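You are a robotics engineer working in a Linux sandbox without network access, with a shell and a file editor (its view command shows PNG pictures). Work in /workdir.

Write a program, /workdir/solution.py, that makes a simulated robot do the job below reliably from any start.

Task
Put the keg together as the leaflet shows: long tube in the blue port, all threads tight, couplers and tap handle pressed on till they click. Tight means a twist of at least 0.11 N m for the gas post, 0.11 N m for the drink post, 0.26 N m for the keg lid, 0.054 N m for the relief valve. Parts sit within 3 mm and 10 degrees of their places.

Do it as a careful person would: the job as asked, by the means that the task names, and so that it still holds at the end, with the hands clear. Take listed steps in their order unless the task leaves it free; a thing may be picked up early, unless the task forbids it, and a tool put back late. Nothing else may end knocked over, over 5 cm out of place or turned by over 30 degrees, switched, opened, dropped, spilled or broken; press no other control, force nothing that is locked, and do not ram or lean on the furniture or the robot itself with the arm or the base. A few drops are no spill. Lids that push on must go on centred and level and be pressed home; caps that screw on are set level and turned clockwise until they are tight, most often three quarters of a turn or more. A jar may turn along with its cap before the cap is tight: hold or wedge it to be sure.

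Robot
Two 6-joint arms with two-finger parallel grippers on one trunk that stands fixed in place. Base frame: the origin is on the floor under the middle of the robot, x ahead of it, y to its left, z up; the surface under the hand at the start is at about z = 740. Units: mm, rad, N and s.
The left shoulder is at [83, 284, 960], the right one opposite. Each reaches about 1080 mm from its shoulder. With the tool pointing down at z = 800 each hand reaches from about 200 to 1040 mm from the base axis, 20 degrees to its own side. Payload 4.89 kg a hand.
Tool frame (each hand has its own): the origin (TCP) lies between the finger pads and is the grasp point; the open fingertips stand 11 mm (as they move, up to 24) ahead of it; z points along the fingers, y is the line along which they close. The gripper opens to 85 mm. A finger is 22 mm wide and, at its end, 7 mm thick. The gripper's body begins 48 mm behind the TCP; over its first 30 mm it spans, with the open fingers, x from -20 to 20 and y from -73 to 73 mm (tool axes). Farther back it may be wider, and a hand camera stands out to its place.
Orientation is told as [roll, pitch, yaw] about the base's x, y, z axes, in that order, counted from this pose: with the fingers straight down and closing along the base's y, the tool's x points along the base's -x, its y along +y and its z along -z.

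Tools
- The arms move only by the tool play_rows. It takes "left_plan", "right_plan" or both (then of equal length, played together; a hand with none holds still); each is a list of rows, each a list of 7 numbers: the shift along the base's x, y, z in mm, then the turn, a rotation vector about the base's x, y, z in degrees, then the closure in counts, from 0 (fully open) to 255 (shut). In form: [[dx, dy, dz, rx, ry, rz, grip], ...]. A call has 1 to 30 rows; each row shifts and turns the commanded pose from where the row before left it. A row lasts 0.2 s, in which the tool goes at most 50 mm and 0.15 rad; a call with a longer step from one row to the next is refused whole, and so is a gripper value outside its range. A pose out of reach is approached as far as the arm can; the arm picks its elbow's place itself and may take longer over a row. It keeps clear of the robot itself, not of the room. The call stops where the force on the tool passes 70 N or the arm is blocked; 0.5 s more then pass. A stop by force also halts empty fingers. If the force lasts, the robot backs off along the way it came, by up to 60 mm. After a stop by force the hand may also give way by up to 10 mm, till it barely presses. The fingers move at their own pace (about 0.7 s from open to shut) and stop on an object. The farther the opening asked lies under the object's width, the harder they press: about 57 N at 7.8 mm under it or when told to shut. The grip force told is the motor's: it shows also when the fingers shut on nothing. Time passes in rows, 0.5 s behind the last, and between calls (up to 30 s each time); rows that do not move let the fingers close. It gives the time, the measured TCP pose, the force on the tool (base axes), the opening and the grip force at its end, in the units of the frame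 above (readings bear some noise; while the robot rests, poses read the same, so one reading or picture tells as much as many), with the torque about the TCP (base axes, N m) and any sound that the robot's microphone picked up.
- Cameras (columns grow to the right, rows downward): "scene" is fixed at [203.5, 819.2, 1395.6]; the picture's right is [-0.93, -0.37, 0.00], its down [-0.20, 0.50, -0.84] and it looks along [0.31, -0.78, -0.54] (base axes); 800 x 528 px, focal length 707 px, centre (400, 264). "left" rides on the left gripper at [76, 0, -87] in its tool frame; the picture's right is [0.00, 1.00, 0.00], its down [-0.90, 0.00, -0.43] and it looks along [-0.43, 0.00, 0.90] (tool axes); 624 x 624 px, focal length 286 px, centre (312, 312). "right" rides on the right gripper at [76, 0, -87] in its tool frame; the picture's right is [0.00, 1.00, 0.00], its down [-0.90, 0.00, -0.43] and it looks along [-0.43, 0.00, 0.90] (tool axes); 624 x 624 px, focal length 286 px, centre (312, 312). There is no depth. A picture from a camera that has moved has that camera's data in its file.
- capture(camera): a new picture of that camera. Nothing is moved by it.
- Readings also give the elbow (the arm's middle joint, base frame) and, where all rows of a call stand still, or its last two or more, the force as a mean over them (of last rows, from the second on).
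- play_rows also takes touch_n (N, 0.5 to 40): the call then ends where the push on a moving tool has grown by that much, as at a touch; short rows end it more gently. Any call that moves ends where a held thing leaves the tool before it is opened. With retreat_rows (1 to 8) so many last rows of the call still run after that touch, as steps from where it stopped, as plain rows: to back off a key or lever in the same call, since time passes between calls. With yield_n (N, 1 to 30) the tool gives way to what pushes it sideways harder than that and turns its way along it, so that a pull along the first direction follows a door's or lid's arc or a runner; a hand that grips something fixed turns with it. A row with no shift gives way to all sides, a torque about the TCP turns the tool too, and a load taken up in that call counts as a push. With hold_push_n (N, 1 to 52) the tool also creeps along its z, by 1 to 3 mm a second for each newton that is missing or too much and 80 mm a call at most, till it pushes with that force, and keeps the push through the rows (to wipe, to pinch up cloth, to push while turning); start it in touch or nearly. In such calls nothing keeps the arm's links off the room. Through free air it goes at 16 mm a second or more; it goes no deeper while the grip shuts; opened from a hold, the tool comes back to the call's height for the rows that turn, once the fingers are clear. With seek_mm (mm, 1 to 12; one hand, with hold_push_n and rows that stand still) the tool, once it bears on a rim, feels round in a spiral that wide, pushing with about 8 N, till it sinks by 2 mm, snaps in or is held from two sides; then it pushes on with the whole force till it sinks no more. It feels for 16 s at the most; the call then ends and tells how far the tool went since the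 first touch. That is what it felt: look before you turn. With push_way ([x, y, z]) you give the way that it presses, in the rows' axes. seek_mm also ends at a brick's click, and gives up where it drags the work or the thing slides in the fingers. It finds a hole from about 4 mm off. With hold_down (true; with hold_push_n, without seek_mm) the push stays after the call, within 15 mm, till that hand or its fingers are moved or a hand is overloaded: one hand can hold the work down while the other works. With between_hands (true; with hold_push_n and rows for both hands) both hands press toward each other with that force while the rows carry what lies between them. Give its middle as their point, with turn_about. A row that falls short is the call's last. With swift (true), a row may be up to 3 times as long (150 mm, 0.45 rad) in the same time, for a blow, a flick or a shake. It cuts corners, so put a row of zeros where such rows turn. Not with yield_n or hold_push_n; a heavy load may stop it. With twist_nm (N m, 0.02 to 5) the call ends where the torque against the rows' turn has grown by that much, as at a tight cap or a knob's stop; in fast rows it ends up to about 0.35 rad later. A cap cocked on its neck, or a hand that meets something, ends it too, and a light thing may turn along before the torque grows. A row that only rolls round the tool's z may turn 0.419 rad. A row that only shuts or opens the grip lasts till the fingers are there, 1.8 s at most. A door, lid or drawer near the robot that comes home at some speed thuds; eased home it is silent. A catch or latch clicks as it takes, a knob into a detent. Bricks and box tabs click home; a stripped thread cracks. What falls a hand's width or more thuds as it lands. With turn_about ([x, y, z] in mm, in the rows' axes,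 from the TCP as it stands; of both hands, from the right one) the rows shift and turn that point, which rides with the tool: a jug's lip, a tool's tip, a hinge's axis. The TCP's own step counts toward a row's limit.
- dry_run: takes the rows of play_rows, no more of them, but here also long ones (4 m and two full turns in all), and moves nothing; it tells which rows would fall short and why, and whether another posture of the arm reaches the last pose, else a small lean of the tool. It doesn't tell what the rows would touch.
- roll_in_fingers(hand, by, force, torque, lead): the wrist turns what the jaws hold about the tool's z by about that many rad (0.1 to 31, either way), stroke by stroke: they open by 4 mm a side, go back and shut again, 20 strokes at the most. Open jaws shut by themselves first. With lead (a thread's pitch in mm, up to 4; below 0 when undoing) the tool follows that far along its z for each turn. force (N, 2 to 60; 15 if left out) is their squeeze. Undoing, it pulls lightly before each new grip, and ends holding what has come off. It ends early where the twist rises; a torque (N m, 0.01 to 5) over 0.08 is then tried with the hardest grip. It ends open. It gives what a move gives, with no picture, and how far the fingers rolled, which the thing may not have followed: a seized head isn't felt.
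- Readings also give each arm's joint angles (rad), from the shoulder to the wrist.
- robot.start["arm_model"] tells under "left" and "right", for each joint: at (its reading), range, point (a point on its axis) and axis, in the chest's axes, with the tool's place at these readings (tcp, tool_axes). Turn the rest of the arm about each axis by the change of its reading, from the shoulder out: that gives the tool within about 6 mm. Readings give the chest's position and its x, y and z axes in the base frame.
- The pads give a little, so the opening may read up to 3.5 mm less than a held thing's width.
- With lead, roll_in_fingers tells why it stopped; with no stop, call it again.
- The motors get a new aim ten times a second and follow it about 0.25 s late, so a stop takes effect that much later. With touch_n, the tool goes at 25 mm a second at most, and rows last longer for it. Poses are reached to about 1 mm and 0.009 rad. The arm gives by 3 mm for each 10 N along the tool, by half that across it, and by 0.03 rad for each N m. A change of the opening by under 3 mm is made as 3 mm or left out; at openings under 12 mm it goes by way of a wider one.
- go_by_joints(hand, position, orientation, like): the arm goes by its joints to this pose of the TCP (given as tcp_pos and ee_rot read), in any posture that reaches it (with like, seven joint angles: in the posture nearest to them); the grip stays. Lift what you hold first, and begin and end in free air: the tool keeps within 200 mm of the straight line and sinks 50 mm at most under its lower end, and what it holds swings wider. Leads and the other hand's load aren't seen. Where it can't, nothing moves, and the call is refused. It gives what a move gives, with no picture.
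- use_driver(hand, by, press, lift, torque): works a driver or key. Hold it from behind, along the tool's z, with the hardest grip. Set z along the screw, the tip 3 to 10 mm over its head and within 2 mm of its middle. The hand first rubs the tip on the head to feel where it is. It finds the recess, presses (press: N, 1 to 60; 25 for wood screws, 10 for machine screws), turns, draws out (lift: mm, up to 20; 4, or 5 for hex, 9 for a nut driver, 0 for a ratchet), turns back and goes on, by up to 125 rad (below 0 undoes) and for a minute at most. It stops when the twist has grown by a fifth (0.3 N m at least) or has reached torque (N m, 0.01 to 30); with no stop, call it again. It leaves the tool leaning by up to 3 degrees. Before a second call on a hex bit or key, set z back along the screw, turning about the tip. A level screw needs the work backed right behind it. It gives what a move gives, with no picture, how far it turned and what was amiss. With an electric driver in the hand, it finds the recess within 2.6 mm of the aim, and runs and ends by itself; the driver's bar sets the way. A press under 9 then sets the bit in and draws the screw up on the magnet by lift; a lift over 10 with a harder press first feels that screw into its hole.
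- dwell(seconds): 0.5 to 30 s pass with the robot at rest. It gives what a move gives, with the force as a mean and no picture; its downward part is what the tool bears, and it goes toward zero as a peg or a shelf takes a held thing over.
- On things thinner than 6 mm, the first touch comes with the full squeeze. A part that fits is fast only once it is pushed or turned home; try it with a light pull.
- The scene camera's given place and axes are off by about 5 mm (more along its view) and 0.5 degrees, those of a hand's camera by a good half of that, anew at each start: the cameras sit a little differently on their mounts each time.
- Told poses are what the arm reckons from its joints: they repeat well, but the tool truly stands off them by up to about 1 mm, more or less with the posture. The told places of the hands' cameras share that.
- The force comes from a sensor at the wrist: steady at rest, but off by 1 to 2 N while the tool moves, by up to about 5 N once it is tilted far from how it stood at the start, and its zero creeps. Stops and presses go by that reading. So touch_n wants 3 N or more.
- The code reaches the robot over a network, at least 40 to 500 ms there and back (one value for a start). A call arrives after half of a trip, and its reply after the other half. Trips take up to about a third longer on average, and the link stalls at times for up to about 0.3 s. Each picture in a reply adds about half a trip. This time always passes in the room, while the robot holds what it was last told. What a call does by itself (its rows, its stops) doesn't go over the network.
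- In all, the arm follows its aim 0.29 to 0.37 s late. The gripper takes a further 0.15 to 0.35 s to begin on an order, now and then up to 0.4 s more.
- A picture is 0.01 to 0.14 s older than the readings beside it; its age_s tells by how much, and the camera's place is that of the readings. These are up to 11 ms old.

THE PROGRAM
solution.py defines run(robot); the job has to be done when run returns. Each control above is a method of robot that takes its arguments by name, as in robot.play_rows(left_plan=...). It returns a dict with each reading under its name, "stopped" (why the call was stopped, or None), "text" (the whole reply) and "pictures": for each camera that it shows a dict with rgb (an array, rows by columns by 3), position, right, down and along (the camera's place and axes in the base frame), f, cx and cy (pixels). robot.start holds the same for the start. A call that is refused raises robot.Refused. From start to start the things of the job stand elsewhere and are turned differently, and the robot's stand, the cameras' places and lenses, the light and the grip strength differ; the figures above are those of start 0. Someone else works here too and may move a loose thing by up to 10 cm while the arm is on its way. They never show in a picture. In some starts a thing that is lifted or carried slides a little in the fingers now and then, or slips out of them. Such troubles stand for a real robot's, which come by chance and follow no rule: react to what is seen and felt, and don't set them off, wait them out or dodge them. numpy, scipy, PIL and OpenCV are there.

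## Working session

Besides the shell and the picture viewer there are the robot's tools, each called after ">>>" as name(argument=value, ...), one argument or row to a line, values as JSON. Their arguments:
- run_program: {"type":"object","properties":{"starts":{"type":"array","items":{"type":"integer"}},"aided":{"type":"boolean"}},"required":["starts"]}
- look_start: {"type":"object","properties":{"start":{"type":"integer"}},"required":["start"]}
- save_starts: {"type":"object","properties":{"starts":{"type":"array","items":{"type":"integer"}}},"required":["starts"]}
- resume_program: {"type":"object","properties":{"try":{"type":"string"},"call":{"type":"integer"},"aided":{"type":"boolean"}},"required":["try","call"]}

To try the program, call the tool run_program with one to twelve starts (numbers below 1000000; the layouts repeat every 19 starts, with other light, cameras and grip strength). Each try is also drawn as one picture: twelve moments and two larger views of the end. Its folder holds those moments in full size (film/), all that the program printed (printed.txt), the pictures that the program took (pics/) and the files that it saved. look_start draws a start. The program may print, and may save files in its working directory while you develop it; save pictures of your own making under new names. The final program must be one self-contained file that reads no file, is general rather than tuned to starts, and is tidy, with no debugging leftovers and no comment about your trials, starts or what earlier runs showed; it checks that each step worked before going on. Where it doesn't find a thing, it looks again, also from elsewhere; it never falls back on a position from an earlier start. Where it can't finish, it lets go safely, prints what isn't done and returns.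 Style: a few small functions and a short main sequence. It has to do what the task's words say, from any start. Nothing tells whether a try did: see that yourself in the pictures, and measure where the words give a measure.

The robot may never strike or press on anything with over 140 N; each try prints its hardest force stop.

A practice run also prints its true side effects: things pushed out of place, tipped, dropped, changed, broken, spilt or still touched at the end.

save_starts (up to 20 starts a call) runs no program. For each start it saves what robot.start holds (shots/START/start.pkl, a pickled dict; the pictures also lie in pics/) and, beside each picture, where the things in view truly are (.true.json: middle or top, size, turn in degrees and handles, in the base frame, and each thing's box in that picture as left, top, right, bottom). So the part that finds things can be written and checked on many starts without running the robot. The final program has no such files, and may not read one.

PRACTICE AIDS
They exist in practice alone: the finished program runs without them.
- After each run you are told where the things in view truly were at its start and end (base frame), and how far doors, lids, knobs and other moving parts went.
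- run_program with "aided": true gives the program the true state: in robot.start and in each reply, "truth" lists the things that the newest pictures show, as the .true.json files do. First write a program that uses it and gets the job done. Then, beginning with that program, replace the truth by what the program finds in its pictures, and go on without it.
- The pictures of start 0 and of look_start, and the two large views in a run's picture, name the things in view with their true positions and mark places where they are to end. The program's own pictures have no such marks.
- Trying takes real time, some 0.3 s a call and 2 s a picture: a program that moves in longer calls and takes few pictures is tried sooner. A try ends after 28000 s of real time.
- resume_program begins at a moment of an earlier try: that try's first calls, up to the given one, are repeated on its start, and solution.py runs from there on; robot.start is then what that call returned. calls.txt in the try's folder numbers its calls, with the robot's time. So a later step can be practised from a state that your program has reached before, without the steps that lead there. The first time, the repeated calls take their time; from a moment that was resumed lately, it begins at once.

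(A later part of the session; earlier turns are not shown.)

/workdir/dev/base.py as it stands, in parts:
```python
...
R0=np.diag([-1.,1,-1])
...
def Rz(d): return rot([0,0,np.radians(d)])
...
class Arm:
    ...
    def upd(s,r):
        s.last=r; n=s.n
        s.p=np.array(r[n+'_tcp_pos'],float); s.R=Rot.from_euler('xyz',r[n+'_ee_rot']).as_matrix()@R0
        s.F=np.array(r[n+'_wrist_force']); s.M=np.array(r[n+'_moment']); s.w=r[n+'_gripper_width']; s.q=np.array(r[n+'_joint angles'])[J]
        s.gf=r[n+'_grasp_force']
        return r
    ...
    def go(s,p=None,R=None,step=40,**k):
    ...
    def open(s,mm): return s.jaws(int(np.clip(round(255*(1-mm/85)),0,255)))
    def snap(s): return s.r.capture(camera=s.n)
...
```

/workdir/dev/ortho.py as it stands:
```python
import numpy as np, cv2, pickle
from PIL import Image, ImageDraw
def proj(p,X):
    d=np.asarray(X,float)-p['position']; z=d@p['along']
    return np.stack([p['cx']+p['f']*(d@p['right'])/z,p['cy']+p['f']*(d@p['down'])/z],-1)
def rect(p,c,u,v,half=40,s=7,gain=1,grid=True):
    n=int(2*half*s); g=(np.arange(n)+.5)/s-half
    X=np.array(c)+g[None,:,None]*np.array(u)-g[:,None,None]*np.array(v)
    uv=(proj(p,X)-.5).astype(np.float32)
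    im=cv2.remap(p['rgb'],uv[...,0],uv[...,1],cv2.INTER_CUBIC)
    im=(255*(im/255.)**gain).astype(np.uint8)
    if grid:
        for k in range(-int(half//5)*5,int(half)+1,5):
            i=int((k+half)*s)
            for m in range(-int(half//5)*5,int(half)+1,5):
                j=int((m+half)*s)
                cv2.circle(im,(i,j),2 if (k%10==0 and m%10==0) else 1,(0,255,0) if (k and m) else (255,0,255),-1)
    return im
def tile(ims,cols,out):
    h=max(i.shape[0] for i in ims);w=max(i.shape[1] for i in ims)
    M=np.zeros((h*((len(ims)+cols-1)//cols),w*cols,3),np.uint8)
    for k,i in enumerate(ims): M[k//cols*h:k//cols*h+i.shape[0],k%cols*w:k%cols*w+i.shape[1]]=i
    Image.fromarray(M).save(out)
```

View /workdir/view/a.png

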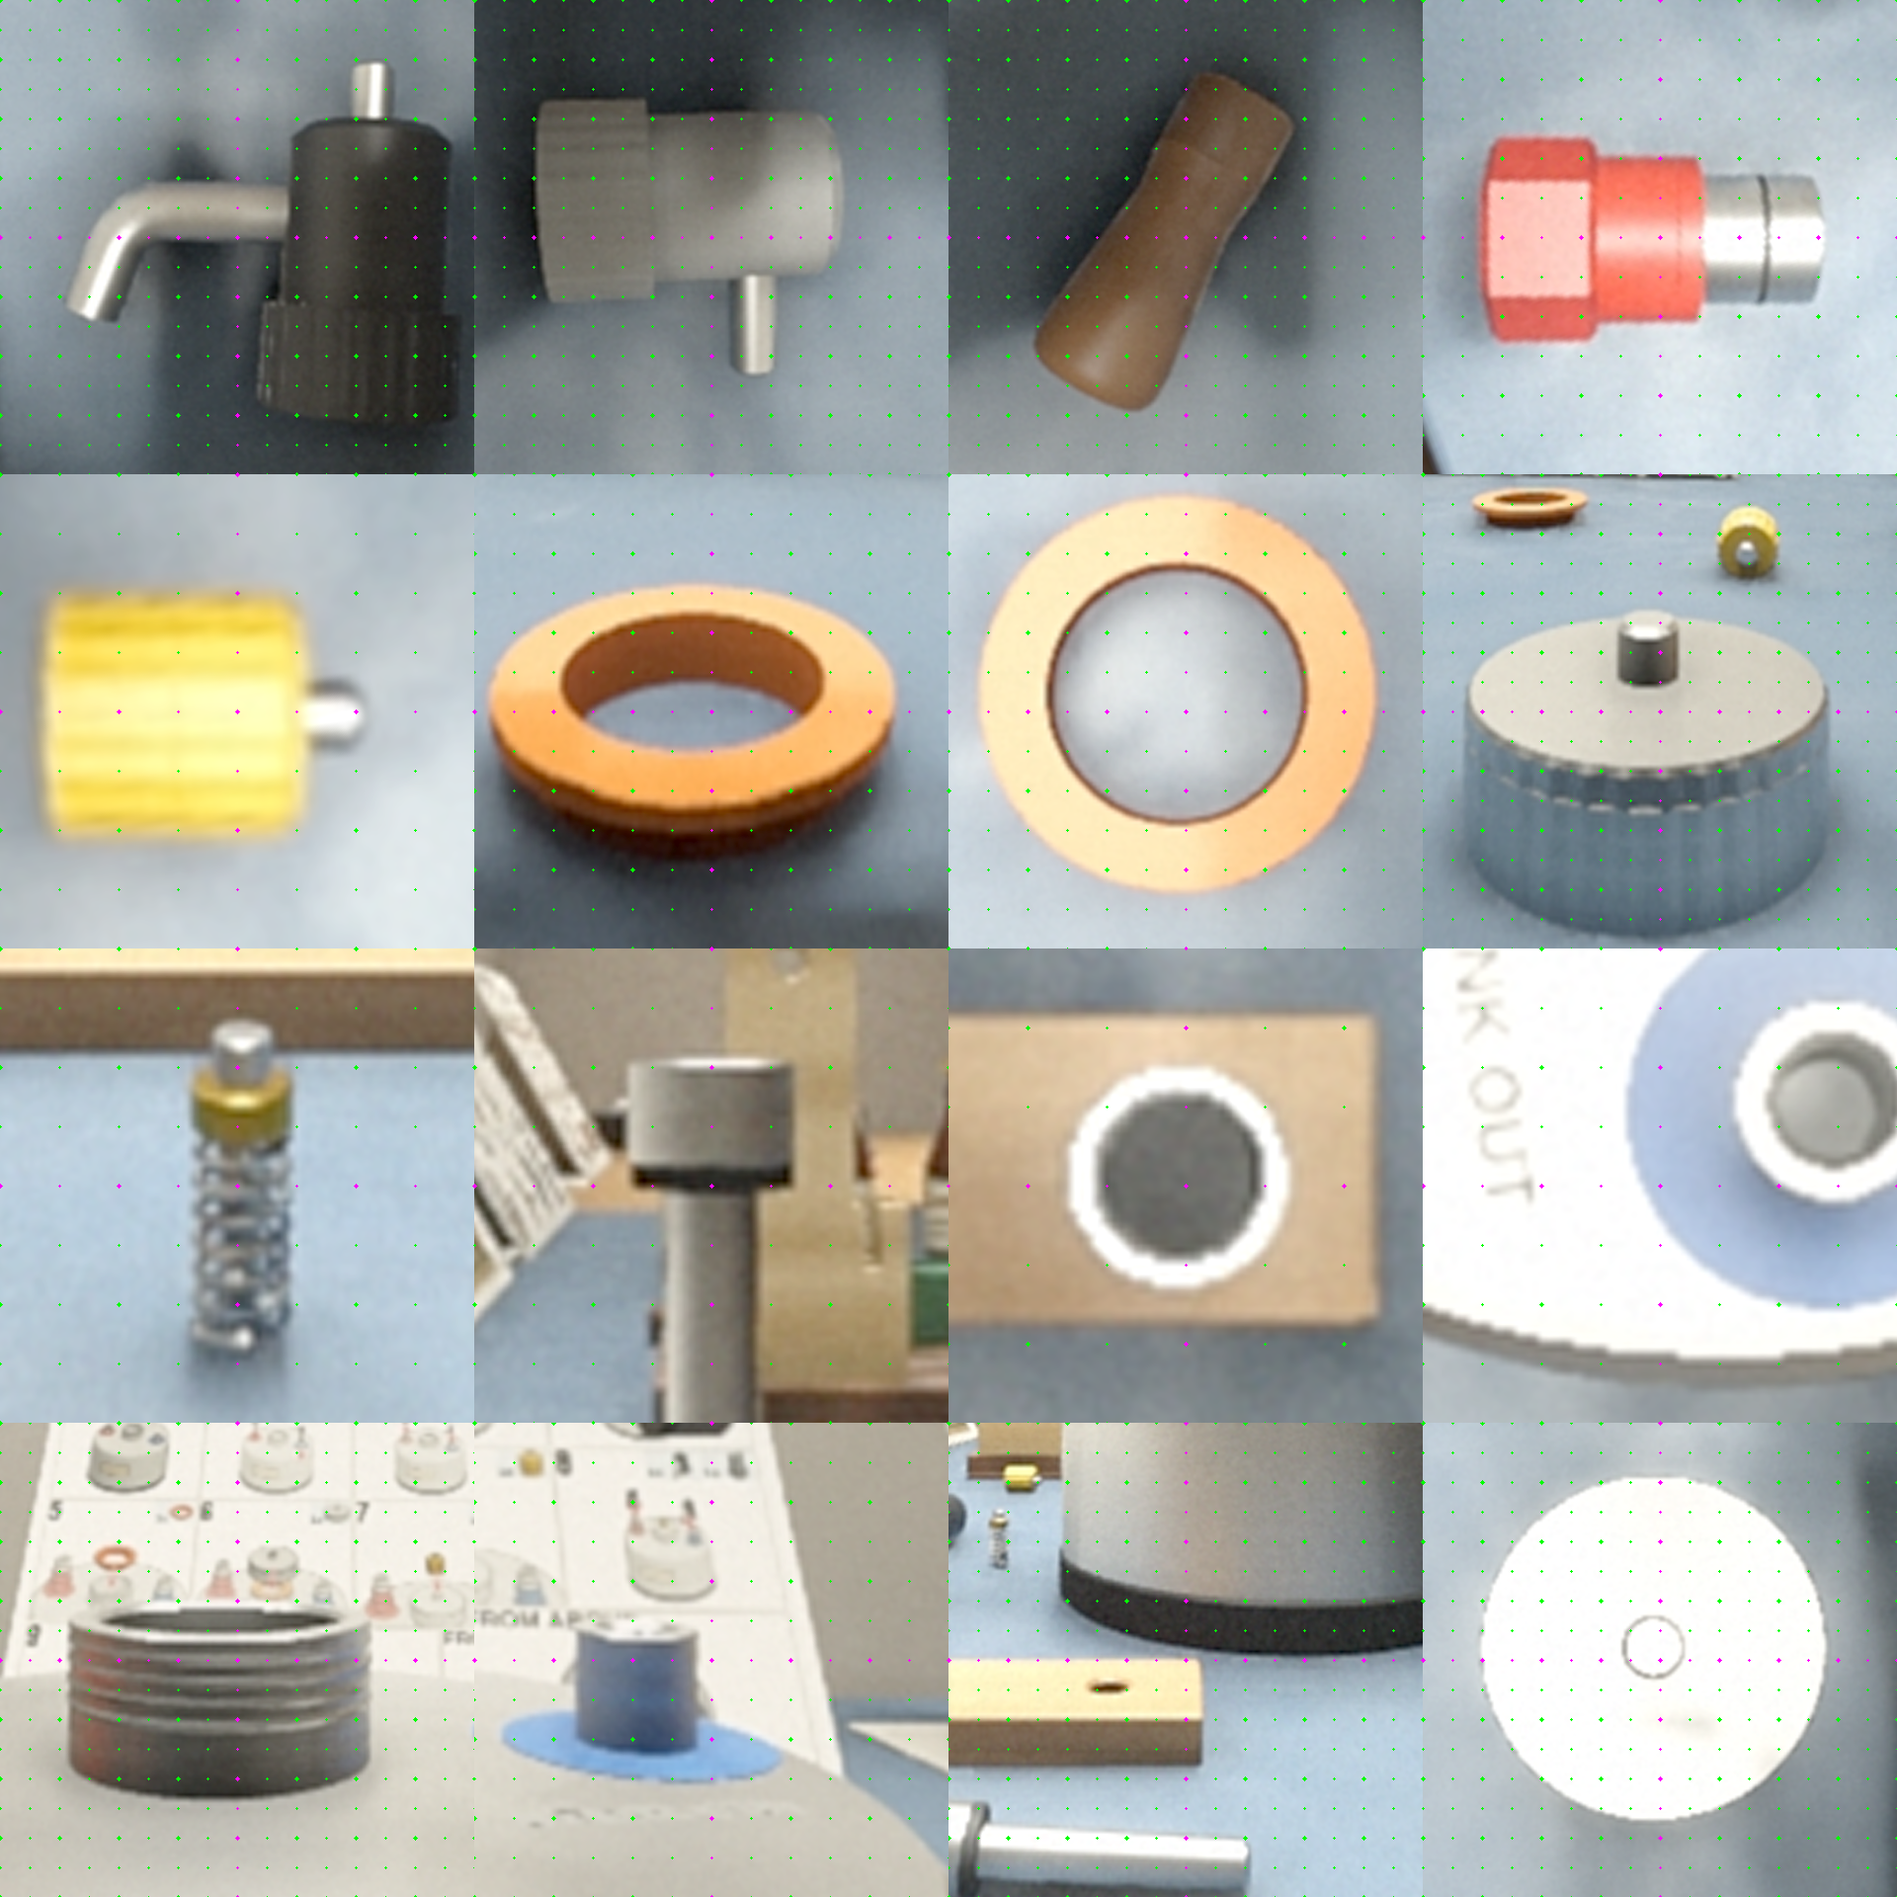

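```bash
cd /workdir; mkdir -p src; cat > src/a_geom.py <<'E'
"""Assemble the tapped keg with two arms.  Lengths are in mm, forces in N, poses are 4 x 4 matrices."""
import itertools

import cv2
import numpy as np
from scipy import ndimage
from scipy.spatial.transform import Rotation

TABLE = 740.0
X, Y, Z = np.eye(3)
inv = np.linalg.inv
norm = np.linalg.norm


# ---------------------------------------------------------------- poses

def shift(x=0.0, y=0.0, z=0.0):
    pose = np.eye(4)
    pose[:3, 3] = x, y, z
    return pose


def twist(move):
    """The pose that a shift and a rotation vector (six numbers) lead to."""
    pose = shift(*move[:3])
    pose[:3, :3] = cv2.Rodrigues(np.array(move[3:], float))[0]
    return pose


def turn(axis, degrees):
    return twist([0, 0, 0, *(np.radians(degrees) * axis)])


def rotvec(pose):
    return Rotation.from_matrix(pose[:3, :3]).as_rotvec()


def apply(pose, points):
    return np.asarray(points) @ pose[:3, :3].T + pose[:3, 3]


def heading(vector):
    return np.degrees(np.arctan2(vector[1], vector[0]))


def grid(*axes):
    return np.stack(np.meshgrid(*axes, indexing="ij"), -1).reshape(-1, len(axes)).astype(float)


def tool_down(place, yaw=0.0):
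    return shift(*place) @ turn(Z, yaw) @ turn(Y, 180)

E
cat > src/b_fit.py <<'E'

# ---------------------------------------------------------------- shapes and how they are fitted to pictures

class Lathe:
    """A turned solid, given by its outline as (radius, height) corners, counter-clockwise."""
    CELL = 0.2

    def __init__(self, outline, pose=np.eye(4), lines=()):
        self.outline, self.pose = np.array(outline, float), pose
        self.circles = [c for c in [*outline, *lines] if c[0] > 0]
        self.low = self.outline[:, 1].min() - 1
        cells = np.round((self.outline - [0, self.low]) / self.CELL).astype(np.int32)
        solid = cv2.fillPoly(np.zeros(cells.max(0)[::-1] + 3, np.uint8), [cells], 1)
        self.core = cv2.erode(solid, np.ones((3, 3))).astype(bool)

    def contains(self, points):
        p = apply(inv(self.pose), points)
        row = np.clip((p[..., 2] - self.low) / self.CELL + 0.5, 0, self.core.shape[0] - 1)
        column = np.minimum(np.hypot(p[..., 0], p[..., 1]) / self.CELL + 0.5, self.core.shape[1] - 1)
        return self.core[row.astype(int), column.astype(int)]

    def edges(self, eye, gap):
        """Points and tangents of the rims, and of the flanks' outlines as seen from the eye."""
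        eye = apply(inv(self.pose), eye)
        points, tangents = [], []
        for r, h in self.circles:
            a = np.linspace(0, 2 * np.pi, int(np.clip(2 * np.pi * r / gap, 12, 90)), endpoint=False)
            points.append(np.c_[r * np.cos(a), r * np.sin(a), h + 0 * a])
            tangents.append(np.c_[-np.sin(a), np.cos(a), 0 * a])
        for (r0, h0), (r1, h1) in zip(self.outline, self.outline[1:]):
            if h1 - h0 < 2:
                continue
            cosine = (r0 + (r1 - r0) / (h1 - h0) * (eye[2] - h0)) / max(np.hypot(*eye[:2]), 1e-6)
            count = int(np.clip((h1 - h0) / gap, 2, 40))
            for side in (-1, 1) if abs(cosine) < 1 else ():
                a = np.arctan2(eye[1], eye[0]) + side * np.arccos(cosine)
                foot, head = (np.array([r * np.cos(a), r * np.sin(a), h]) for r, h in ((r0, h0), (r1, h1)))
                points.append(foot + np.outer((np.arange(count) + 0.5) / count, head - foot))
                tangents.append(np.tile((head - foot) / norm(head - foot), (count, 1)))
        return apply(self.pose, np.vstack(points)), np.vstack(tangents) @ self.pose[:3, :3].T


SIGHT = np.r_[0.6:8:0.8, 9:30:2, 32:110:5]


def visible_edges(shape, eye, gap):
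    points, tangents = (np.vstack(a) for a in zip(*(solid.edges(eye, gap) for solid in shape)))
    rays = (eye - points) / norm(eye - points, axis=1, keepdims=True)
    path = points[:, None] + SIGHT[:, None] * rays[:, None]
    seen = ~np.any([solid.contains(path).any(1) for solid in shape], 0)
    return points[seen], tangents[seen]


class View:
    """One picture of a hand camera.  `camera` is the pose that the robot tells for it."""

    def __init__(self, picture):
        self.rgb = picture["rgb"]
        self.image = cv2.GaussianBlur(self.rgb.astype(np.float32), (0, 0), 0.7)
        self.focal, self.centre = picture["f"], np.array([picture["cx"], picture["cy"]]) - 0.5
        self.camera = shift(*picture["position"])
        axes = np.array([picture["right"], picture["down"], picture["along"]]).T
        self.camera[:3, :3] = Rotation.from_matrix(axes).as_matrix()
        self.usable = np.ones(self.rgb.shape[:2], np.uint8)

    def pixels(self, points):
        """Where points given in the camera's frame fall in the picture."""
        return self.centre + self.focal * points[..., :2] / np.maximum(points[..., 2:], 1.0)


def sample(image, pixels):
    flat = pixels.reshape(-1, pixels.shape[-2], 2).astype(np.float32)
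    values = cv2.remap(image, flat, None, cv2.INTER_LINEAR)
    return values.reshape(pixels.shape[:-1] + image.shape[2:])


def match_edges(view, shape, pose, span):
    """Pair the edges of a shape (posed in the camera's frame) with the picture's edges within `span` pixels."""
    points, tangents = visible_edges(shape, inv(pose)[:3, 3], 2.5 * norm(pose[:3, 3]) / view.focal)
    at = view.pixels(apply(pose, points))
    along = view.pixels(apply(pose, points + 0.1 * tangents)) - at
    along /= norm(along, axis=1, keepdims=True) + 1e-9
    across = along[:, ::-1] * [1, -1]
    steps = np.arange(-span - 1, span + 1.01, 0.5)
    comb = at[:, None, None] + steps[:, None, None] * across[:, None, None] + [[-1], [0], [1]] * along[:, None, None]
    colours = sample(view.image, comb.reshape(len(at), -1, 2)).reshape(len(at), -1, 3, 3).mean(2)
    slope = norm(colours[:, 2:] - colours[:, :-2], axis=2)
    level = colours[:, 2:-2].mean(2) + 25
    before, here, after = slope[:, :-2], slope[:, 1:-1], slope[:, 2:]
    strength = np.where((here >= before) & (here > after), here / (here + 0.12 * level), 0)
    offsets = steps[2:-2] + 0.25 * (before - after) / np.minimum(before - 2 * here + after, -1e-6)
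    merit = strength * np.exp(-(steps[2:-2] / span) ** 2)
    best = np.arange(len(at)), merit.argmax(1)
    offset = np.clip(offsets[best], -span, span)
    keep = sample(view.usable, at[None])[0] > 0
    return points[keep], across[keep], (at + offset[:, None] * across)[keep], strength[best][keep], offset[keep]


def fit(shape, views, place, spread, spans=(6, 4, 3, 2, 1.5), start=None):
    """Find the numbers x for which place(x, view), the shape's pose in each camera's frame, suits the pictures.

    `spread` tells how far each number is expected to lie from zero.  Gives x and the share of edges that agree.
    """
    spread = np.array(spread, float)
    x = np.zeros(len(spread)) if start is None else np.array(start, float)
    for span in spans:
        matches = [match_edges(view, shape, place(x, view), span) for view in views]
        strength = np.concatenate([m[3] for m in matches])

        def misses(x):
            return np.concatenate([((view.pixels(apply(place(x, view), m[0])) - m[2]) * m[1]).sum(1)
                                   for view, m in zip(views, matches)])

        miss = misses(x)
        slopes = np.array([(misses(x + step) - miss) / 1e-3 for step in np.diag(spread * 1e-3)]).T
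        step = np.zeros(len(x))
        for _ in range(4):
            weight = strength ** 2 / (1 + ((miss + slopes @ step) / (0.3 * span)) ** 2)
            step = -np.linalg.solve(slopes.T * weight @ slopes + np.eye(len(x)), slopes.T @ (weight * miss) + x / spread)
        x = x + step * spread
    agree = strength * np.exp(-0.5 * ((miss + slopes @ step) / 0.7) ** 2)
    return x, agree.sum() / (len(agree) + 5)

E
cat > dev/util.py <<'E'
import sys,pickle,glob,json,time
sys.path.insert(0,'/workdir/dev')
from ortho import tile,rect
import numpy as np
np.set_printoptions(precision=2,suppress=True,linewidth=160)
def load(*names):
    g={}
    for f in sorted(glob.glob('/workdir/src/*.py')):
        if not names or f.split('/')[-1][0] in names: exec(compile(open(f).read(),f,'exec'),g)
    return g
def overlay(g,view,shape,pose,half=60,s=4,gain=.7,centre=None):
    import cv2
    pts,t=g['visible_edges'](shape,g['inv'](pose)[:3,3],2.5*np.linalg.norm(pose[:3,3])/view.focal)
    uv=view.pixels(g['apply'](pose,pts)); c=(uv.min(0)+uv.max(0))/2 if centre is None else np.array(centre)
    M=np.array([[s,0,half*s-c[0]*s],[0,s,half*s-c[1]*s]],float)
    im=cv2.warpAffine(view.rgb,M,(2*half*s,2*half*s),flags=cv2.INTER_CUBIC)
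    im=(255*(im/255.)**gain).astype(np.uint8)
    ok=g['sample'](view.usable,uv[None])[0]>0
    for p,k in zip(uv,ok): cv2.circle(im,tuple(np.round((p-c+half)*s).astype(int)),1,(0,255,0) if k else (255,0,255),-1)
    return im
E
cat > dev/t1.py <<'E'
from util import *
g=load('a','b'); globals().update(g)
def keg(zt=125,zp=140,rp=64,ri=5.2,ro=8,ni=20,no=24.2,rd=17,rt=85,zn=147):
    return [Lathe([(0,100),(rt,100),(rt,zt),(no,zt),(no,zn),(ni,zn),(ni,101),(0,101)])]+[Lathe([(ri,zt-1),(ro,zt-1),(ro,zp),(ri,zp)],shift(s*rp),lines=[(rd,zt)]) for s in (-1,1)]
from PIL import Image
def loadpic(f):
    p=json.load(open(f+'.json')); p['rgb']=np.array(Image.open(f+'.png').convert('RGB')); return p
for pics,c,yaw in (([d[1] for d in pickle.load(open('runs/007_start13/geo.pkl','rb'))[14:20]],(431,61),-81),([loadpic(f'runs/005_start9/pics/{n:03d}_right') for n in (7,12,18,23,28,33)],(455,-45),-90)):
    views=[View(p) for p in pics]
    for v in views: v.usable[355:,:225]=0; v.usable[355:,400:]=0; v.usable[495:]=0
    K=shift(*c,740)@turn(Z,yaw)
    place=lambda x,v: inv(v.camera@twist(x[:6]))@K@twist([x[6],x[7],0,0,0,x[8]])
    t=time.time()
    x,s=fit(keg(),views,place,[3,3,3,.006,.006,.006,5,5,.05],spans=(12,10,8,6,4,3,2,1.5,1.5))
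    print(x[:3],np.degrees(x[3:6]),x[6:],s,time.time()-t)
    if c[0]==431: tile([overlay(g,v,keg(),place(x,v),160,2) for v in views],3,'view/a.png')
E
python3 dev/t1.py
```

```text
[-2.66 -0.16  3.02] [-0.01 -0.24 -0.11] [ 0.51 -1.08 -0.01] 0.3102485452111693 0.3282601833343506
[-1.22 -1.88 -6.63] [0.14 0.1  0.13] [ 0.77  0.28 -0.  ] 0.3202646209656374 0.3266792297363281
```

View /workdir/view/a.png

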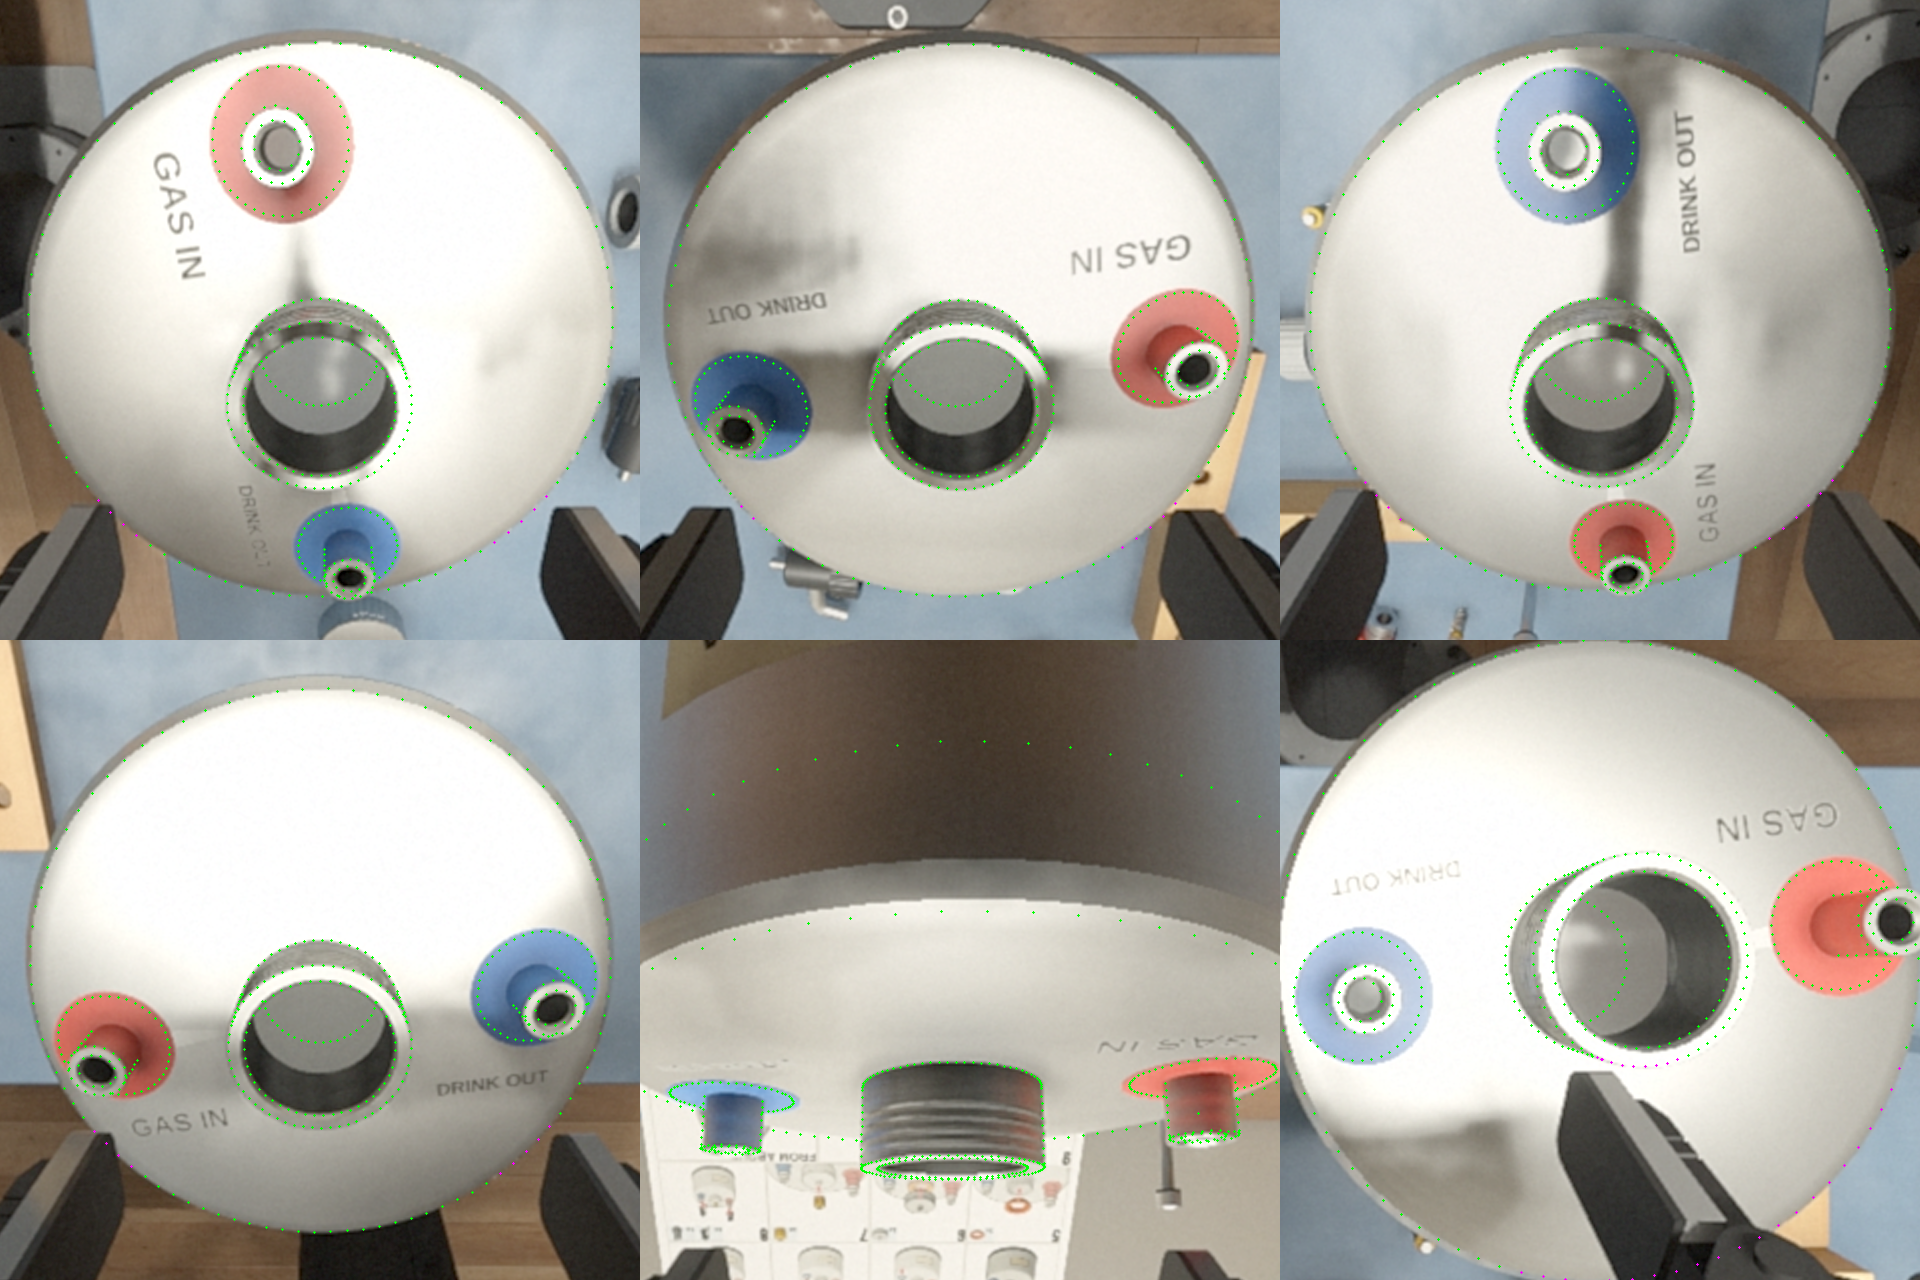

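```bash
cd /workdir; cat dev/base.py > solution.py; cat >> solution.py <<'E'
def run(robot):
    L=Arm(robot,'left'); A=Arm(robot,'right'); out=[]; truth={}
    def note(r):
        t=r.get('truth')
        if isinstance(t,dict): t=t.get('things',t)
        for x in t or []: truth[(x['name'],tuple(x['centre']))]=x
    def shot(a,tag):
        r=a.snap(); note(r); out.append((tag,a.n,r['pictures'][a.n],a.p.copy(),a.R.copy(),a.w))
    note(robot.start)
    def both(pl,pr):
        n=int(max(np.linalg.norm(pl-L.p),np.linalg.norm(pr-A.p))/40)+1
        r=robot.play_rows(left_plan=[[*map(float,(pl-L.p)/n),0,0,0,0]]*n,right_plan=[[*map(float,(pr-A.p)/n),0,0,0,0]]*n); L.upd(r); A.upd(r)
    for x,y in ((670,300),(500,300),(330,300),(330,100),(500,100),(670,100)):
        both(np.array([x,y,1030.]),np.array([x,y-400,1030.])); shot(L,'survey'); shot(A,'survey')
    k=[np.array(c) for (n,c) in truth if n=='small keg'][0]
    L.go([450,420,1030]); 
    parts=[(n,np.array(c)) for (n,c) in truth if n in('short gas tube','sprung poppet','long dip tube','neck gasket','gas post','gas coupler','drink post','tap coupler','keg lid','relief valve','tap handle')]
    for a,sgn in ((A,-1),(L,1)):
        for yaw,z in ((0,935),(0,1000),(sgn*-90,935),(sgn*90,935),(sgn*-170,935)):
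            a.go([*a.p[:2],1000]) if abs(a.p[1]-k[1])>20 else None
            a.go([k[0],k[1],max(z,a.p[2])],Rz(yaw)@R0); a.go([k[0],k[1],z]); shot(a,'keg')
        a.open(40)
        a.go([k[0],k[1],980],R0)
        for n,c in parts:
            if (c[1]-k[1])*sgn>0:
                a.go([c[0],c[1],980],R0); shot(a,n)
        a.go([450,420*sgn,1030],R0)
    pickle.dump((out,list(truth.values())),open('data.pkl','wb'))
E
```

```text
(no output)
```

>>> run_program(
  starts=[0,1,2,3,4,5],
  aided=true,
)

```text
start 0: the program ran to its end; ended at 129 s after 83 calls; force stops 0; side effects: none; picture: runs/008_start0/film.png
truly, at the start (base frame, mm): small keg middle [465.0, -10.0, 813.0], turned -91.0 degrees; short gas tube middle [553.0, -145.0, 769.0], turned -102.0 degrees; sprung poppet middle [289.0, 254.0, 753.0], turned 114.0 degrees; long dip tube middle [533.0, 144.0, 813.0], turned -90.0 degrees; sprung poppet middle [496.0, 195.0, 753.0], turned -81.0 degrees; neck gasket middle [631.0, 125.0, 745.0], turned 166.0 degrees; gas post middle [284.0, 204.0, 751.0], turned -68.0 degrees; gas coupler middle [605.0, -243.0, 753.0], turned 17.0 degrees; drink post middle [614.0, 227.0, 751.0], turned 78.0 degrees; tap coupler middle [321.0, -13.0, 750.0], turned -40.0 degrees; keg lid middle [615.0, -141.0, 755.0], turned 115.0 degrees; relief valve middle [621.0, 27.0, 750.0], turned 78.0 degrees; tap handle middle [368.0, -185.0, 750.0], turned 147.0 degrees; end panel middle [500.0, -336.0, 844.0], turned -90.0 degrees; end panel middle [500.0, -372.0, 844.0], turned -90.0 degrees; short divider middle [378.0, -336.0, 771.0], turned -90.0 degrees
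truly, at the end (base frame, mm): small keg middle [465.0, -10.0, 813.0], turned -91.0 degrees; short gas tube middle [553.0, -145.0, 769.0], turned -102.0 degrees; sprung poppet middle [289.0, 254.0, 753.0], turned 114.0 degrees; long dip tube middle [533.0, 144.0, 813.0], turned -90.0 degrees; sprung poppet middle [496.0, 195.0, 753.0], turned -81.0 degrees; neck gasket middle [631.0, 125.0, 745.0], turned 166.0 degrees; gas post middle [284.0, 204.0, 751.0], turned -68.0 degrees; gas coupler middle [605.0, -243.0, 753.0], turned 17.0 degrees; drink post middle [614.0, 227.0, 751.0], turned 78.0 degrees; tap coupler middle [321.0, -13.0, 750.0], turned -40.0 degrees; keg lid middle [615.0, -141.0, 755.0], turned 115.0 degrees; relief valve middle [621.0, 27.0, 750.0], turned 78.0 degrees; tap handle middle [368.0, -185.0, 750.0], turned 147.0 degrees; end panel middle [500.0, -372.0, 844.0], turned -90.0 degrees; end panel middle [500.0, -336.0, 844.0], turned -90.0 degrees; side slat middle [440.0, -408.0, 771.0], turned 0.0 degrees

start 1: the program ran to its end; ended at 139 s after 83 calls; force stops 0; side effects: none; picture: runs/008_start1/film.png
truly, at the start (base frame, mm): small keg middle [364.0, -51.0, 813.0], turned -177.0 degrees; short gas tube middle [200.0, -58.0, 769.0], turned 83.0 degrees; sprung poppet middle [339.0, 226.0, 753.0], turned -45.0 degrees; long dip tube middle [513.0, 162.0, 813.0], turned -72.0 degrees; neck gasket middle [549.0, -268.0, 745.0], turned 34.0 degrees; gas post middle [230.0, 196.0, 751.0], turned -68.0 degrees; gas coupler middle [559.0, 19.0, 753.0], turned 99.0 degrees; drink post middle [262.0, 96.0, 751.0], turned -161.0 degrees; tap coupler middle [405.0, -263.0, 750.0], turned -83.0 degrees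; keg lid middle [547.0, -179.0, 755.0], turned -79.0 degrees; relief valve middle [549.0, -75.0, 750.0], turned -58.0 degrees; tap handle middle [235.0, -200.0, 750.0], turned 172.0 degrees; tube rack middle [443.0, 140.0, 757.0], turned -72.0 degrees; end panel middle [450.0, -386.0, 844.0], turned -90.0 degrees; end panel middle [450.0, -422.0, 844.0], turned -90.0 degrees; keg leaflet middle [732.0, -125.0, 873.0], turned -87.0 degrees
truly, at the end (base frame, mm): small keg middle [364.0, -51.0, 813.0], turned -177.0 degrees; short gas tube middle [200.0, -58.0, 769.0], turned 83.0 degrees; sprung poppet middle [339.0, 226.0, 753.0], turned -45.0 degrees; long dip tube middle [513.0, 162.0, 813.0], turned -72.0 degrees; sprung poppet middle [230.0, 46.0, 753.0], turned -80.0 degrees; neck gasket middle [549.0, -268.0, 745.0], turned 34.0 degrees; gas post middle [230.0, 196.0, 751.0], turned -68.0 degrees; gas coupler middle [559.0, 19.0, 753.0], turned 99.0 degrees; drink post middle [262.0, 96.0, 751.0], turned -161.0 degrees; tap coupler middle [405.0, -263.0, 750.0], turned -83.0 degrees; keg lid middle [547.0, -179.0, 755.0], turned -79.0 degrees; relief valve middle [549.0, -75.0, 750.0], turned -58.0 degrees; tap handle middle [235.0, -200.0, 750.0], turned 172.0 degrees; end panel middle [450.0, -422.0, 844.0], turned -90.0 degrees; end panel middle [450.0, -386.0, 844.0], turned -90.0 degrees; side slat middle [390.0, -458.0, 771.0], turned 0.0 degrees

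start 2: the program ran to its end; ended at 131 s after 83 calls; force stops 0; side effects: none; picture: runs/008_start2/film.png
truly, at the start (base frame, mm): small keg middle [506.0, -83.0, 813.0], turned -88.0 degrees; short gas tube middle [628.0, -113.0, 769.0], turned 50.0 degrees; sprung poppet middle [605.0, 53.0, 753.0], turned 152.0 degrees; long dip tube middle [515.0, 63.0, 813.0], turned -94.0 degrees; sprung poppet middle [315.0, 87.0, 753.0], turned -4.0 degrees; neck gasket middle [374.0, -48.0, 745.0], turned 95.0 degrees; gas post middle [341.0, 180.0, 751.0], turned 162.0 degrees; gas coupler middle [570.0, -261.0, 753.0], turned -41.0 degrees; drink post middle [521.0, 140.0, 751.0], turned 122.0 degrees; tap coupler middle [303.0, -55.0, 750.0], turned -101.0 degrees; keg lid middle [451.0, -258.0, 755.0], turned 65.0 degrees; relief valve middle [481.0, -336.0, 750.0], turned -148.0 degrees; tap handle middle [335.0, -196.0, 750.0], turned 175.0 degrees; end panel middle [550.0, -386.0, 844.0], turned -90.0 degrees; end panel middle [550.0, -422.0, 844.0], turned -90.0 degrees; side slat middle [490.0, -458.0, 771.0], turned 0.0 degrees
truly, at the end (base frame, mm): small keg middle [506.0, -83.0, 813.0], turned -88.0 degrees; short gas tube middle [628.0, -113.0, 769.0], turned 50.0 degrees; sprung poppet middle [605.0, 53.0, 753.0], turned 152.0 degrees; long dip tube middle [515.0, 63.0, 813.0], turned -94.0 degrees; sprung poppet middle [315.0, 87.0, 753.0], turned -4.0 degrees; neck gasket middle [374.0, -48.0, 745.0], turned 95.0 degrees; gas post middle [341.0, 180.0, 751.0], turned 162.0 degrees; gas coupler middle [570.0, -261.0, 753.0], turned -41.0 degrees; drink post middle [521.0, 140.0, 751.0], turned 122.0 degrees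; tap coupler middle [303.0, -55.0, 750.0], turned -101.0 degrees; keg lid middle [451.0, -258.0, 755.0], turned 65.0 degrees; relief valve middle [481.0, -336.0, 750.0], turned -148.0 degrees; tap handle middle [335.0, -196.0, 750.0], turned 175.0 degrees; end panel middle [550.0, -422.0, 844.0], turned -90.0 degrees; end panel middle [550.0, -386.0, 844.0], turned -90.0 degrees; short divider middle [428.0, -422.0, 771.0], turned -90.0 degrees

start 3: the program ran to its end; ended at 125 s after 83 calls; force stops 0; side effects: none; picture: runs/008_start3/film.png
truly, at the start (base frame, mm): small keg middle [504.0, -28.0, 813.0], turned -86.0 degrees; short gas tube middle [501.0, 222.0, 769.0], turned 2.0 degrees; sprung poppet middle [298.0, -97.0, 753.0], turned 166.0 degrees; long dip tube middle [566.0, 113.0, 813.0], turned -100.0 degrees; sprung poppet middle [387.0, 29.0, 753.0], turned -55.0 degrees; neck gasket middle [643.0, 18.0, 745.0], turned -177.0 degrees; gas post middle [361.0, 200.0, 751.0], turned -117.0 degrees; gas coupler middle [549.0, -250.0, 753.0], turned -116.0 degrees; drink post middle [676.0, 145.0, 751.0], turned -104.0 degrees; tap coupler middle [683.0, -69.0, 750.0], turned 56.0 degrees; keg lid middle [415.0, -197.0, 755.0], turned -151.0 degrees; relief valve middle [370.0, -13.0, 750.0], turned 48.0 degrees; tap handle middle [685.0, -274.0, 750.0], turned 108.0 degrees; tube rack middle [494.0, 125.0, 757.0], turned -100.0 degrees; end panel middle [550.0, -386.0, 844.0], turned -90.0 degrees; wooden lid middle [380.0, 295.0, 754.0], turned -90.0 degrees
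truly, at the end (base frame, mm): small keg middle [504.0, -28.0, 813.0], turned -86.0 degrees; short gas tube middle [501.0, 222.0, 769.0], turned 2.0 degrees; sprung poppet middle [298.0, -97.0, 753.0], turned 166.0 degrees; long dip tube middle [566.0, 113.0, 813.0], turned -100.0 degrees; sprung poppet middle [387.0, 29.0, 753.0], turned -55.0 degrees; neck gasket middle [643.0, 18.0, 745.0], turned -177.0 degrees; gas post middle [361.0, 200.0, 751.0], turned -117.0 degrees; gas coupler middle [549.0, -250.0, 753.0], turned -116.0 degrees; drink post middle [676.0, 145.0, 751.0], turned -104.0 degrees; tap coupler middle [683.0, -69.0, 750.0], turned 56.0 degrees; keg lid middle [415.0, -197.0, 755.0], turned -151.0 degrees; relief valve middle [370.0, -13.0, 750.0], turned 48.0 degrees; tap handle middle [685.0, -274.0, 750.0], turned 108.0 degrees; end panel middle [550.0, -422.0, 844.0], turned -90.0 degrees; end panel middle [550.0, -386.0, 844.0], turned -90.0 degrees; short divider middle [428.0, -422.0, 771.0], turned -90.0 degrees

start 4: the program ran to its end; ended at 112 s after 83 calls; force stops 0; side effects: none; picture: runs/008_start4/film.png
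truly, at the start (base frame, mm): small keg middle [493.0, 67.0, 813.0], turned 85.0 degrees; short gas tube middle [636.0, 60.0, 769.0], turned -139.0 degrees; sprung poppet middle [524.0, 283.0, 753.0], turned -78.0 degrees; long dip tube middle [533.0, 200.0, 813.0], turned -94.0 degrees; sprung poppet middle [763.0, 118.0, 753.0], turned -72.0 degrees; neck gasket middle [414.0, -88.0, 745.0], turned 175.0 degrees; gas post middle [709.0, 139.0, 751.0], turned -158.0 degrees; gas coupler middle [540.0, -234.0, 753.0], turned -139.0 degrees; drink post middle [650.0, 296.0, 751.0], turned 149.0 degrees; tap coupler middle [425.0, -175.0, 750.0], turned -169.0 degrees; keg lid middle [621.0, -112.0, 755.0], turned 33.0 degrees; relief valve middle [611.0, -192.0, 750.0], turned 96.0 degrees; tap handle middle [521.0, -124.0, 750.0], turned -27.0 degrees; end panel middle [600.0, -322.0, 844.0], turned -90.0 degrees; end panel middle [600.0, -286.0, 844.0], turned -90.0 degrees; side slat middle [540.0, -358.0, 771.0], turned 0.0 degrees
truly, at the end (base frame, mm): small keg middle [493.0, 67.0, 813.0], turned 85.0 degrees; short gas tube middle [636.0, 60.0, 769.0], turned -139.0 degrees; sprung poppet middle [524.0, 283.0, 753.0], turned -78.0 degrees; long dip tube middle [533.0, 200.0, 813.0], turned -94.0 degrees; sprung poppet middle [763.0, 118.0, 753.0], turned -72.0 degrees; neck gasket middle [414.0, -88.0, 745.0], turned 175.0 degrees; gas post middle [709.0, 139.0, 751.0], turned -158.0 degrees; gas coupler middle [540.0, -234.0, 753.0], turned -139.0 degrees; drink post middle [650.0, 296.0, 751.0], turned 149.0 degrees; tap coupler middle [425.0, -175.0, 750.0], turned -169.0 degrees; keg lid middle [621.0, -112.0, 755.0], turned 33.0 degrees;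 relief valve middle [611.0, -192.0, 750.0], turned 96.0 degrees; tap handle middle [521.0, -124.0, 750.0], turned -27.0 degrees; end panel middle [600.0, -322.0, 844.0], turned -90.0 degrees; side slat middle [540.0, -394.0, 771.0], turned 0.0 degrees; short divider middle [478.0, -322.0, 771.0], turned -90.0 degrees

start 5: the program ran to its end; ended at 120 s after 83 calls; force stops 0; side effects: none; picture: runs/008_start5/film.png
truly, at the start (base frame, mm): small keg middle [528.0, -95.0, 813.0], turned -94.0 degrees; short gas tube middle [319.0, 23.0, 769.0], turned 72.0 degrees; sprung poppet middle [623.0, 94.0, 753.0], turned -39.0 degrees; long dip tube middle [544.0, 82.0, 813.0], turned -102.0 degrees; sprung poppet middle [596.0, 132.0, 753.0], turned 167.0 degrees; neck gasket middle [420.0, -244.0, 745.0], turned -8.0 degrees; gas post middle [533.0, 188.0, 751.0], turned 113.0 degrees; gas coupler middle [334.0, -127.0, 753.0], turned -131.0 degrees; drink post middle [334.0, 69.0, 751.0], turned 152.0 degrees; tap coupler middle [651.0, -261.0, 750.0], turned 147.0 degrees; keg lid middle [458.0, -334.0, 755.0], turned -23.0 degrees; relief valve middle [610.0, -358.0, 750.0], turned -89.0 degrees; tap handle middle [351.0, -303.0, 750.0], turned -9.0 degrees; end panel middle [550.0, -436.0, 844.0], turned -90.0 degrees; end panel middle [550.0, -472.0, 844.0], turned -90.0 degrees; short divider middle [428.0, -436.0, 771.0], turned -90.0 degrees
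truly, at the end (base frame, mm): small keg middle [528.0, -95.0, 813.0], turned -94.0 degrees; short gas tube middle [319.0, 23.0, 769.0], turned 72.0 degrees; sprung poppet middle [623.0, 94.0, 753.0], turned -39.0 degrees; long dip tube middle [544.0, 82.0, 813.0], turned -102.0 degrees; sprung poppet middle [596.0, 132.0, 753.0], turned 167.0 degrees; neck gasket middle [420.0, -244.0, 745.0], turned -8.0 degrees; gas post middle [533.0, 188.0, 751.0], turned 113.0 degrees; gas coupler middle [334.0, -127.0, 753.0], turned -131.0 degrees; drink post middle [334.0, 69.0, 751.0], turned 152.0 degrees; tap coupler middle [651.0, -261.0, 750.0], turned 147.0 degrees; keg lid middle [458.0, -334.0, 755.0], turned -23.0 degrees; relief valve middle [610.0, -358.0, 750.0], turned -89.0 degrees; tap handle middle [351.0, -303.0, 750.0], turned -9.0 degrees; end panel middle [550.0, -436.0, 844.0], turned -90.0 degrees; end panel middle [550.0, -472.0, 844.0], turned -90.0 degrees; short divider middle [428.0, -436.0, 771.0], turned -90.0 degrees
```

```bash
ls /workdir/runs
```

```text
002_start4
003_start9
004_start9
005_start9
006_start0
007_start13
008_start0
008_start1
008_start2
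008_start3
008_start4
008_start5
```

```bash
cd /workdir; cat > dev/t2.py <<'E'
from util import *
g=load('a','b'); globals().update(g)
from scipy.optimize import least_squares
# circles: (name, x, r, z)
C=dict(ni=[0,20.,147],no=[0,24.,147],nb=[0,24,125],top=[0,84,125],bi=[64,5,140],bo=[64,8,140],bd=[64,18,125],ri=[-64,5,140],ro=[-64,8,140],rd=[-64,18,125])
sets=[]
for f in sorted(glob.glob('runs/008_*/data.pkl')):
    D,T=pickle.load(open(f,'rb')); k=[t for t in T if t['name']=='small keg'][0]
    for n in('left','right'):
        vs=[View(d[2]) for d in D if d[0]=='keg' and d[1]==n]
        for v in vs: v.usable[350:,:225]=0; v.usable[350:,400:]=0; v.usable[490:]=0
        sets.append([vs,shift(*k['centre'][:2],740)@turn(Z,k['yaw']),np.zeros(9)])
def keg(C):
    c=lambda n:tuple(C[n][1:])
    s=[Lathe([(0,100),(C['top'][1],100),c('top'),c('nb'),c('no'),c('ni'),(C['ni'][1],101),(0,101)])]
    s[0].circles=[c('top'),c('nb'),c('no'),c('ni')]
    for p in 'br':
        l=Lathe([(C[p+'i'][1],120),(C[p+'o'][1],120),c(p+'o'),c(p+'i')],shift(C[p+'i'][0])); l.circles=[c(p+'o'),c(p+'i'),c(p+'d')]; s.append(l)
    return s
for it in range(5):
    S=keg(C); rows={n:[] for n in C}
    for s in sets:
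        vs,K,x=s
        place=lambda x,v: inv(v.camera@twist(x[:6]))@K@twist([x[6],x[7],0,0,0,x[8]])
        x,sc=fit(S,vs,place,[3,3,3,.006,.006,.006,5,5,.05],spans=(12,10,8,6,4,3,2,1.5,1.5) if it==0 else (3,2,1.5),start=x); s[2]=x
        if it==4: print(x[:3],np.degrees(x[3:6]),x[6:8],np.degrees(x[8]).round(2),round(sc,2))
        for v in vs:
            P=place(x,v); pts,ac,tg,st,off=match_edges(v,S,P,3)
            for n,(cx,r,z) in C.items():
                rad=pts[:,:2]-[cx,0]; m=(abs(norm(rad,axis=1)-r)<.01)&(abs(pts[:,2]-z)<.01)
                if not m.any(): continue
                p=pts[m]; u=np.c_[rad[m]/r,0*p[:,0]]
                f=lambda d: ((v.pixels(apply(P,p+d))-v.pixels(apply(P,p)))*ac[m]).sum(1)
                rows[n].append(np.c_[f(u*.01)/.01,f(Z*.01)/.01,f(X*.01)/.01,f(Y*.01)/.01,off[m],st[m]])
    for n in C:
        A=np.vstack(rows[n]); r=least_squares(lambda d:(A[:,:4]@d-A[:,4])*A[:,5],np.zeros(4),loss='cauchy',f_scale=.3); d=r.x
        C[n][1]+=d[0]; C[n][2]+=d[1]
        if n in('bi','ri'): C[n][0]+=d[2]
        if it==4: print(n,np.array(C[n]),d,np.median(abs(A[:,:4]@d-A[:,4])).round(2),A[:,5].mean().round(2))
    for p in 'br': C[p+'o'][0]=C[p+'d'][0]=C[p+'i'][0]
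E
python3 dev/t2.py
```

```text
[ 0.48  1.29 -3.87] [-0.2  -0.1  -0.07] [0.33 0.49] -0.14 0.61
[-2.23 -1.1  -2.37] [-0.57 -0.09 -0.03] [ 0.07 -0.15] -0.19 0.58
[0.58 1.14 1.65] [-0.08 -0.01  0.02] [ 0.65 -0.22] 0.11 0.57
[-0.68  5.04 -4.28] [-0.3  -0.1  -0.03] [0.42 1.39] 0.65 0.58
[ 3.54  3.42 -2.68] [-0.47  0.24  0.  ] [-0.46 -0.58] -0.43 0.5
[ 3.36 -2.31 -8.09] [-0.38  0.21  0.01] [1.06 0.37] -0.04 0.55
[ 0.99 -1.63 -5.27] [ 0.07 -0.24 -0.11] [0.11 0.23] 0.53 0.54
[-2.34 -0.06 -1.05] [-0.04  0.03  0.09] [-0.35 -0.08] 0.4 0.57
[ 1.55 -1.09 -2.36] [-0.28 -0.01 -0.  ] [-0.31  0.77] -0.11 0.55
[ 1.3  -0.24 -3.59] [-0.36 -0.11 -0.06] [-0.89 -1.14] -0.11 0.59
[-2.45  1.99 -1.06] [-0.41 -0.04  0.02] [-0.71 -0.3 ] 0.14 0.57
[-2.8  -0.6  -1.21] [-0.19  0.03  0.03] [0.46 0.26] 0.22 0.62
ni [  0.    20.04 146.14] [0.   0.03 0.05 0.04] 0.44 0.81
no [  0.    24.04 147.8 ] [ 0.    0.03 -0.   -0.03] 0.32 0.59
nb [  0.    24.13 125.73] [0.06 0.23 0.   0.04] 0.18 0.71
top [  0.    84.32 124.71] [ 0.02  0.   -0.   -0.01] 0.24 0.63
bi [ 62.72   5.45 142.03] [ 0.    0.02  0.02 -0.  ] 0.23 0.8
bo [ 62.71   7.94 141.65] [ 0.    0.02 -0.06  0.02] 0.18 0.72
bd [ 62.71  18.06 125.9 ] [ 0.    0.01 -0.06 -0.02] 0.14 0.69
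ri [-62.67   5.47 142.18] [ 0.    0.02  0.   -0.03] 0.26 0.78
ro [-62.68   7.97 141.76] [0.   0.02 0.07 0.01] 0.23 0.71
rd [-62.68  18.04 126.  ] [ 0.    0.01  0.04 -0.01] 0.15 0.7
```

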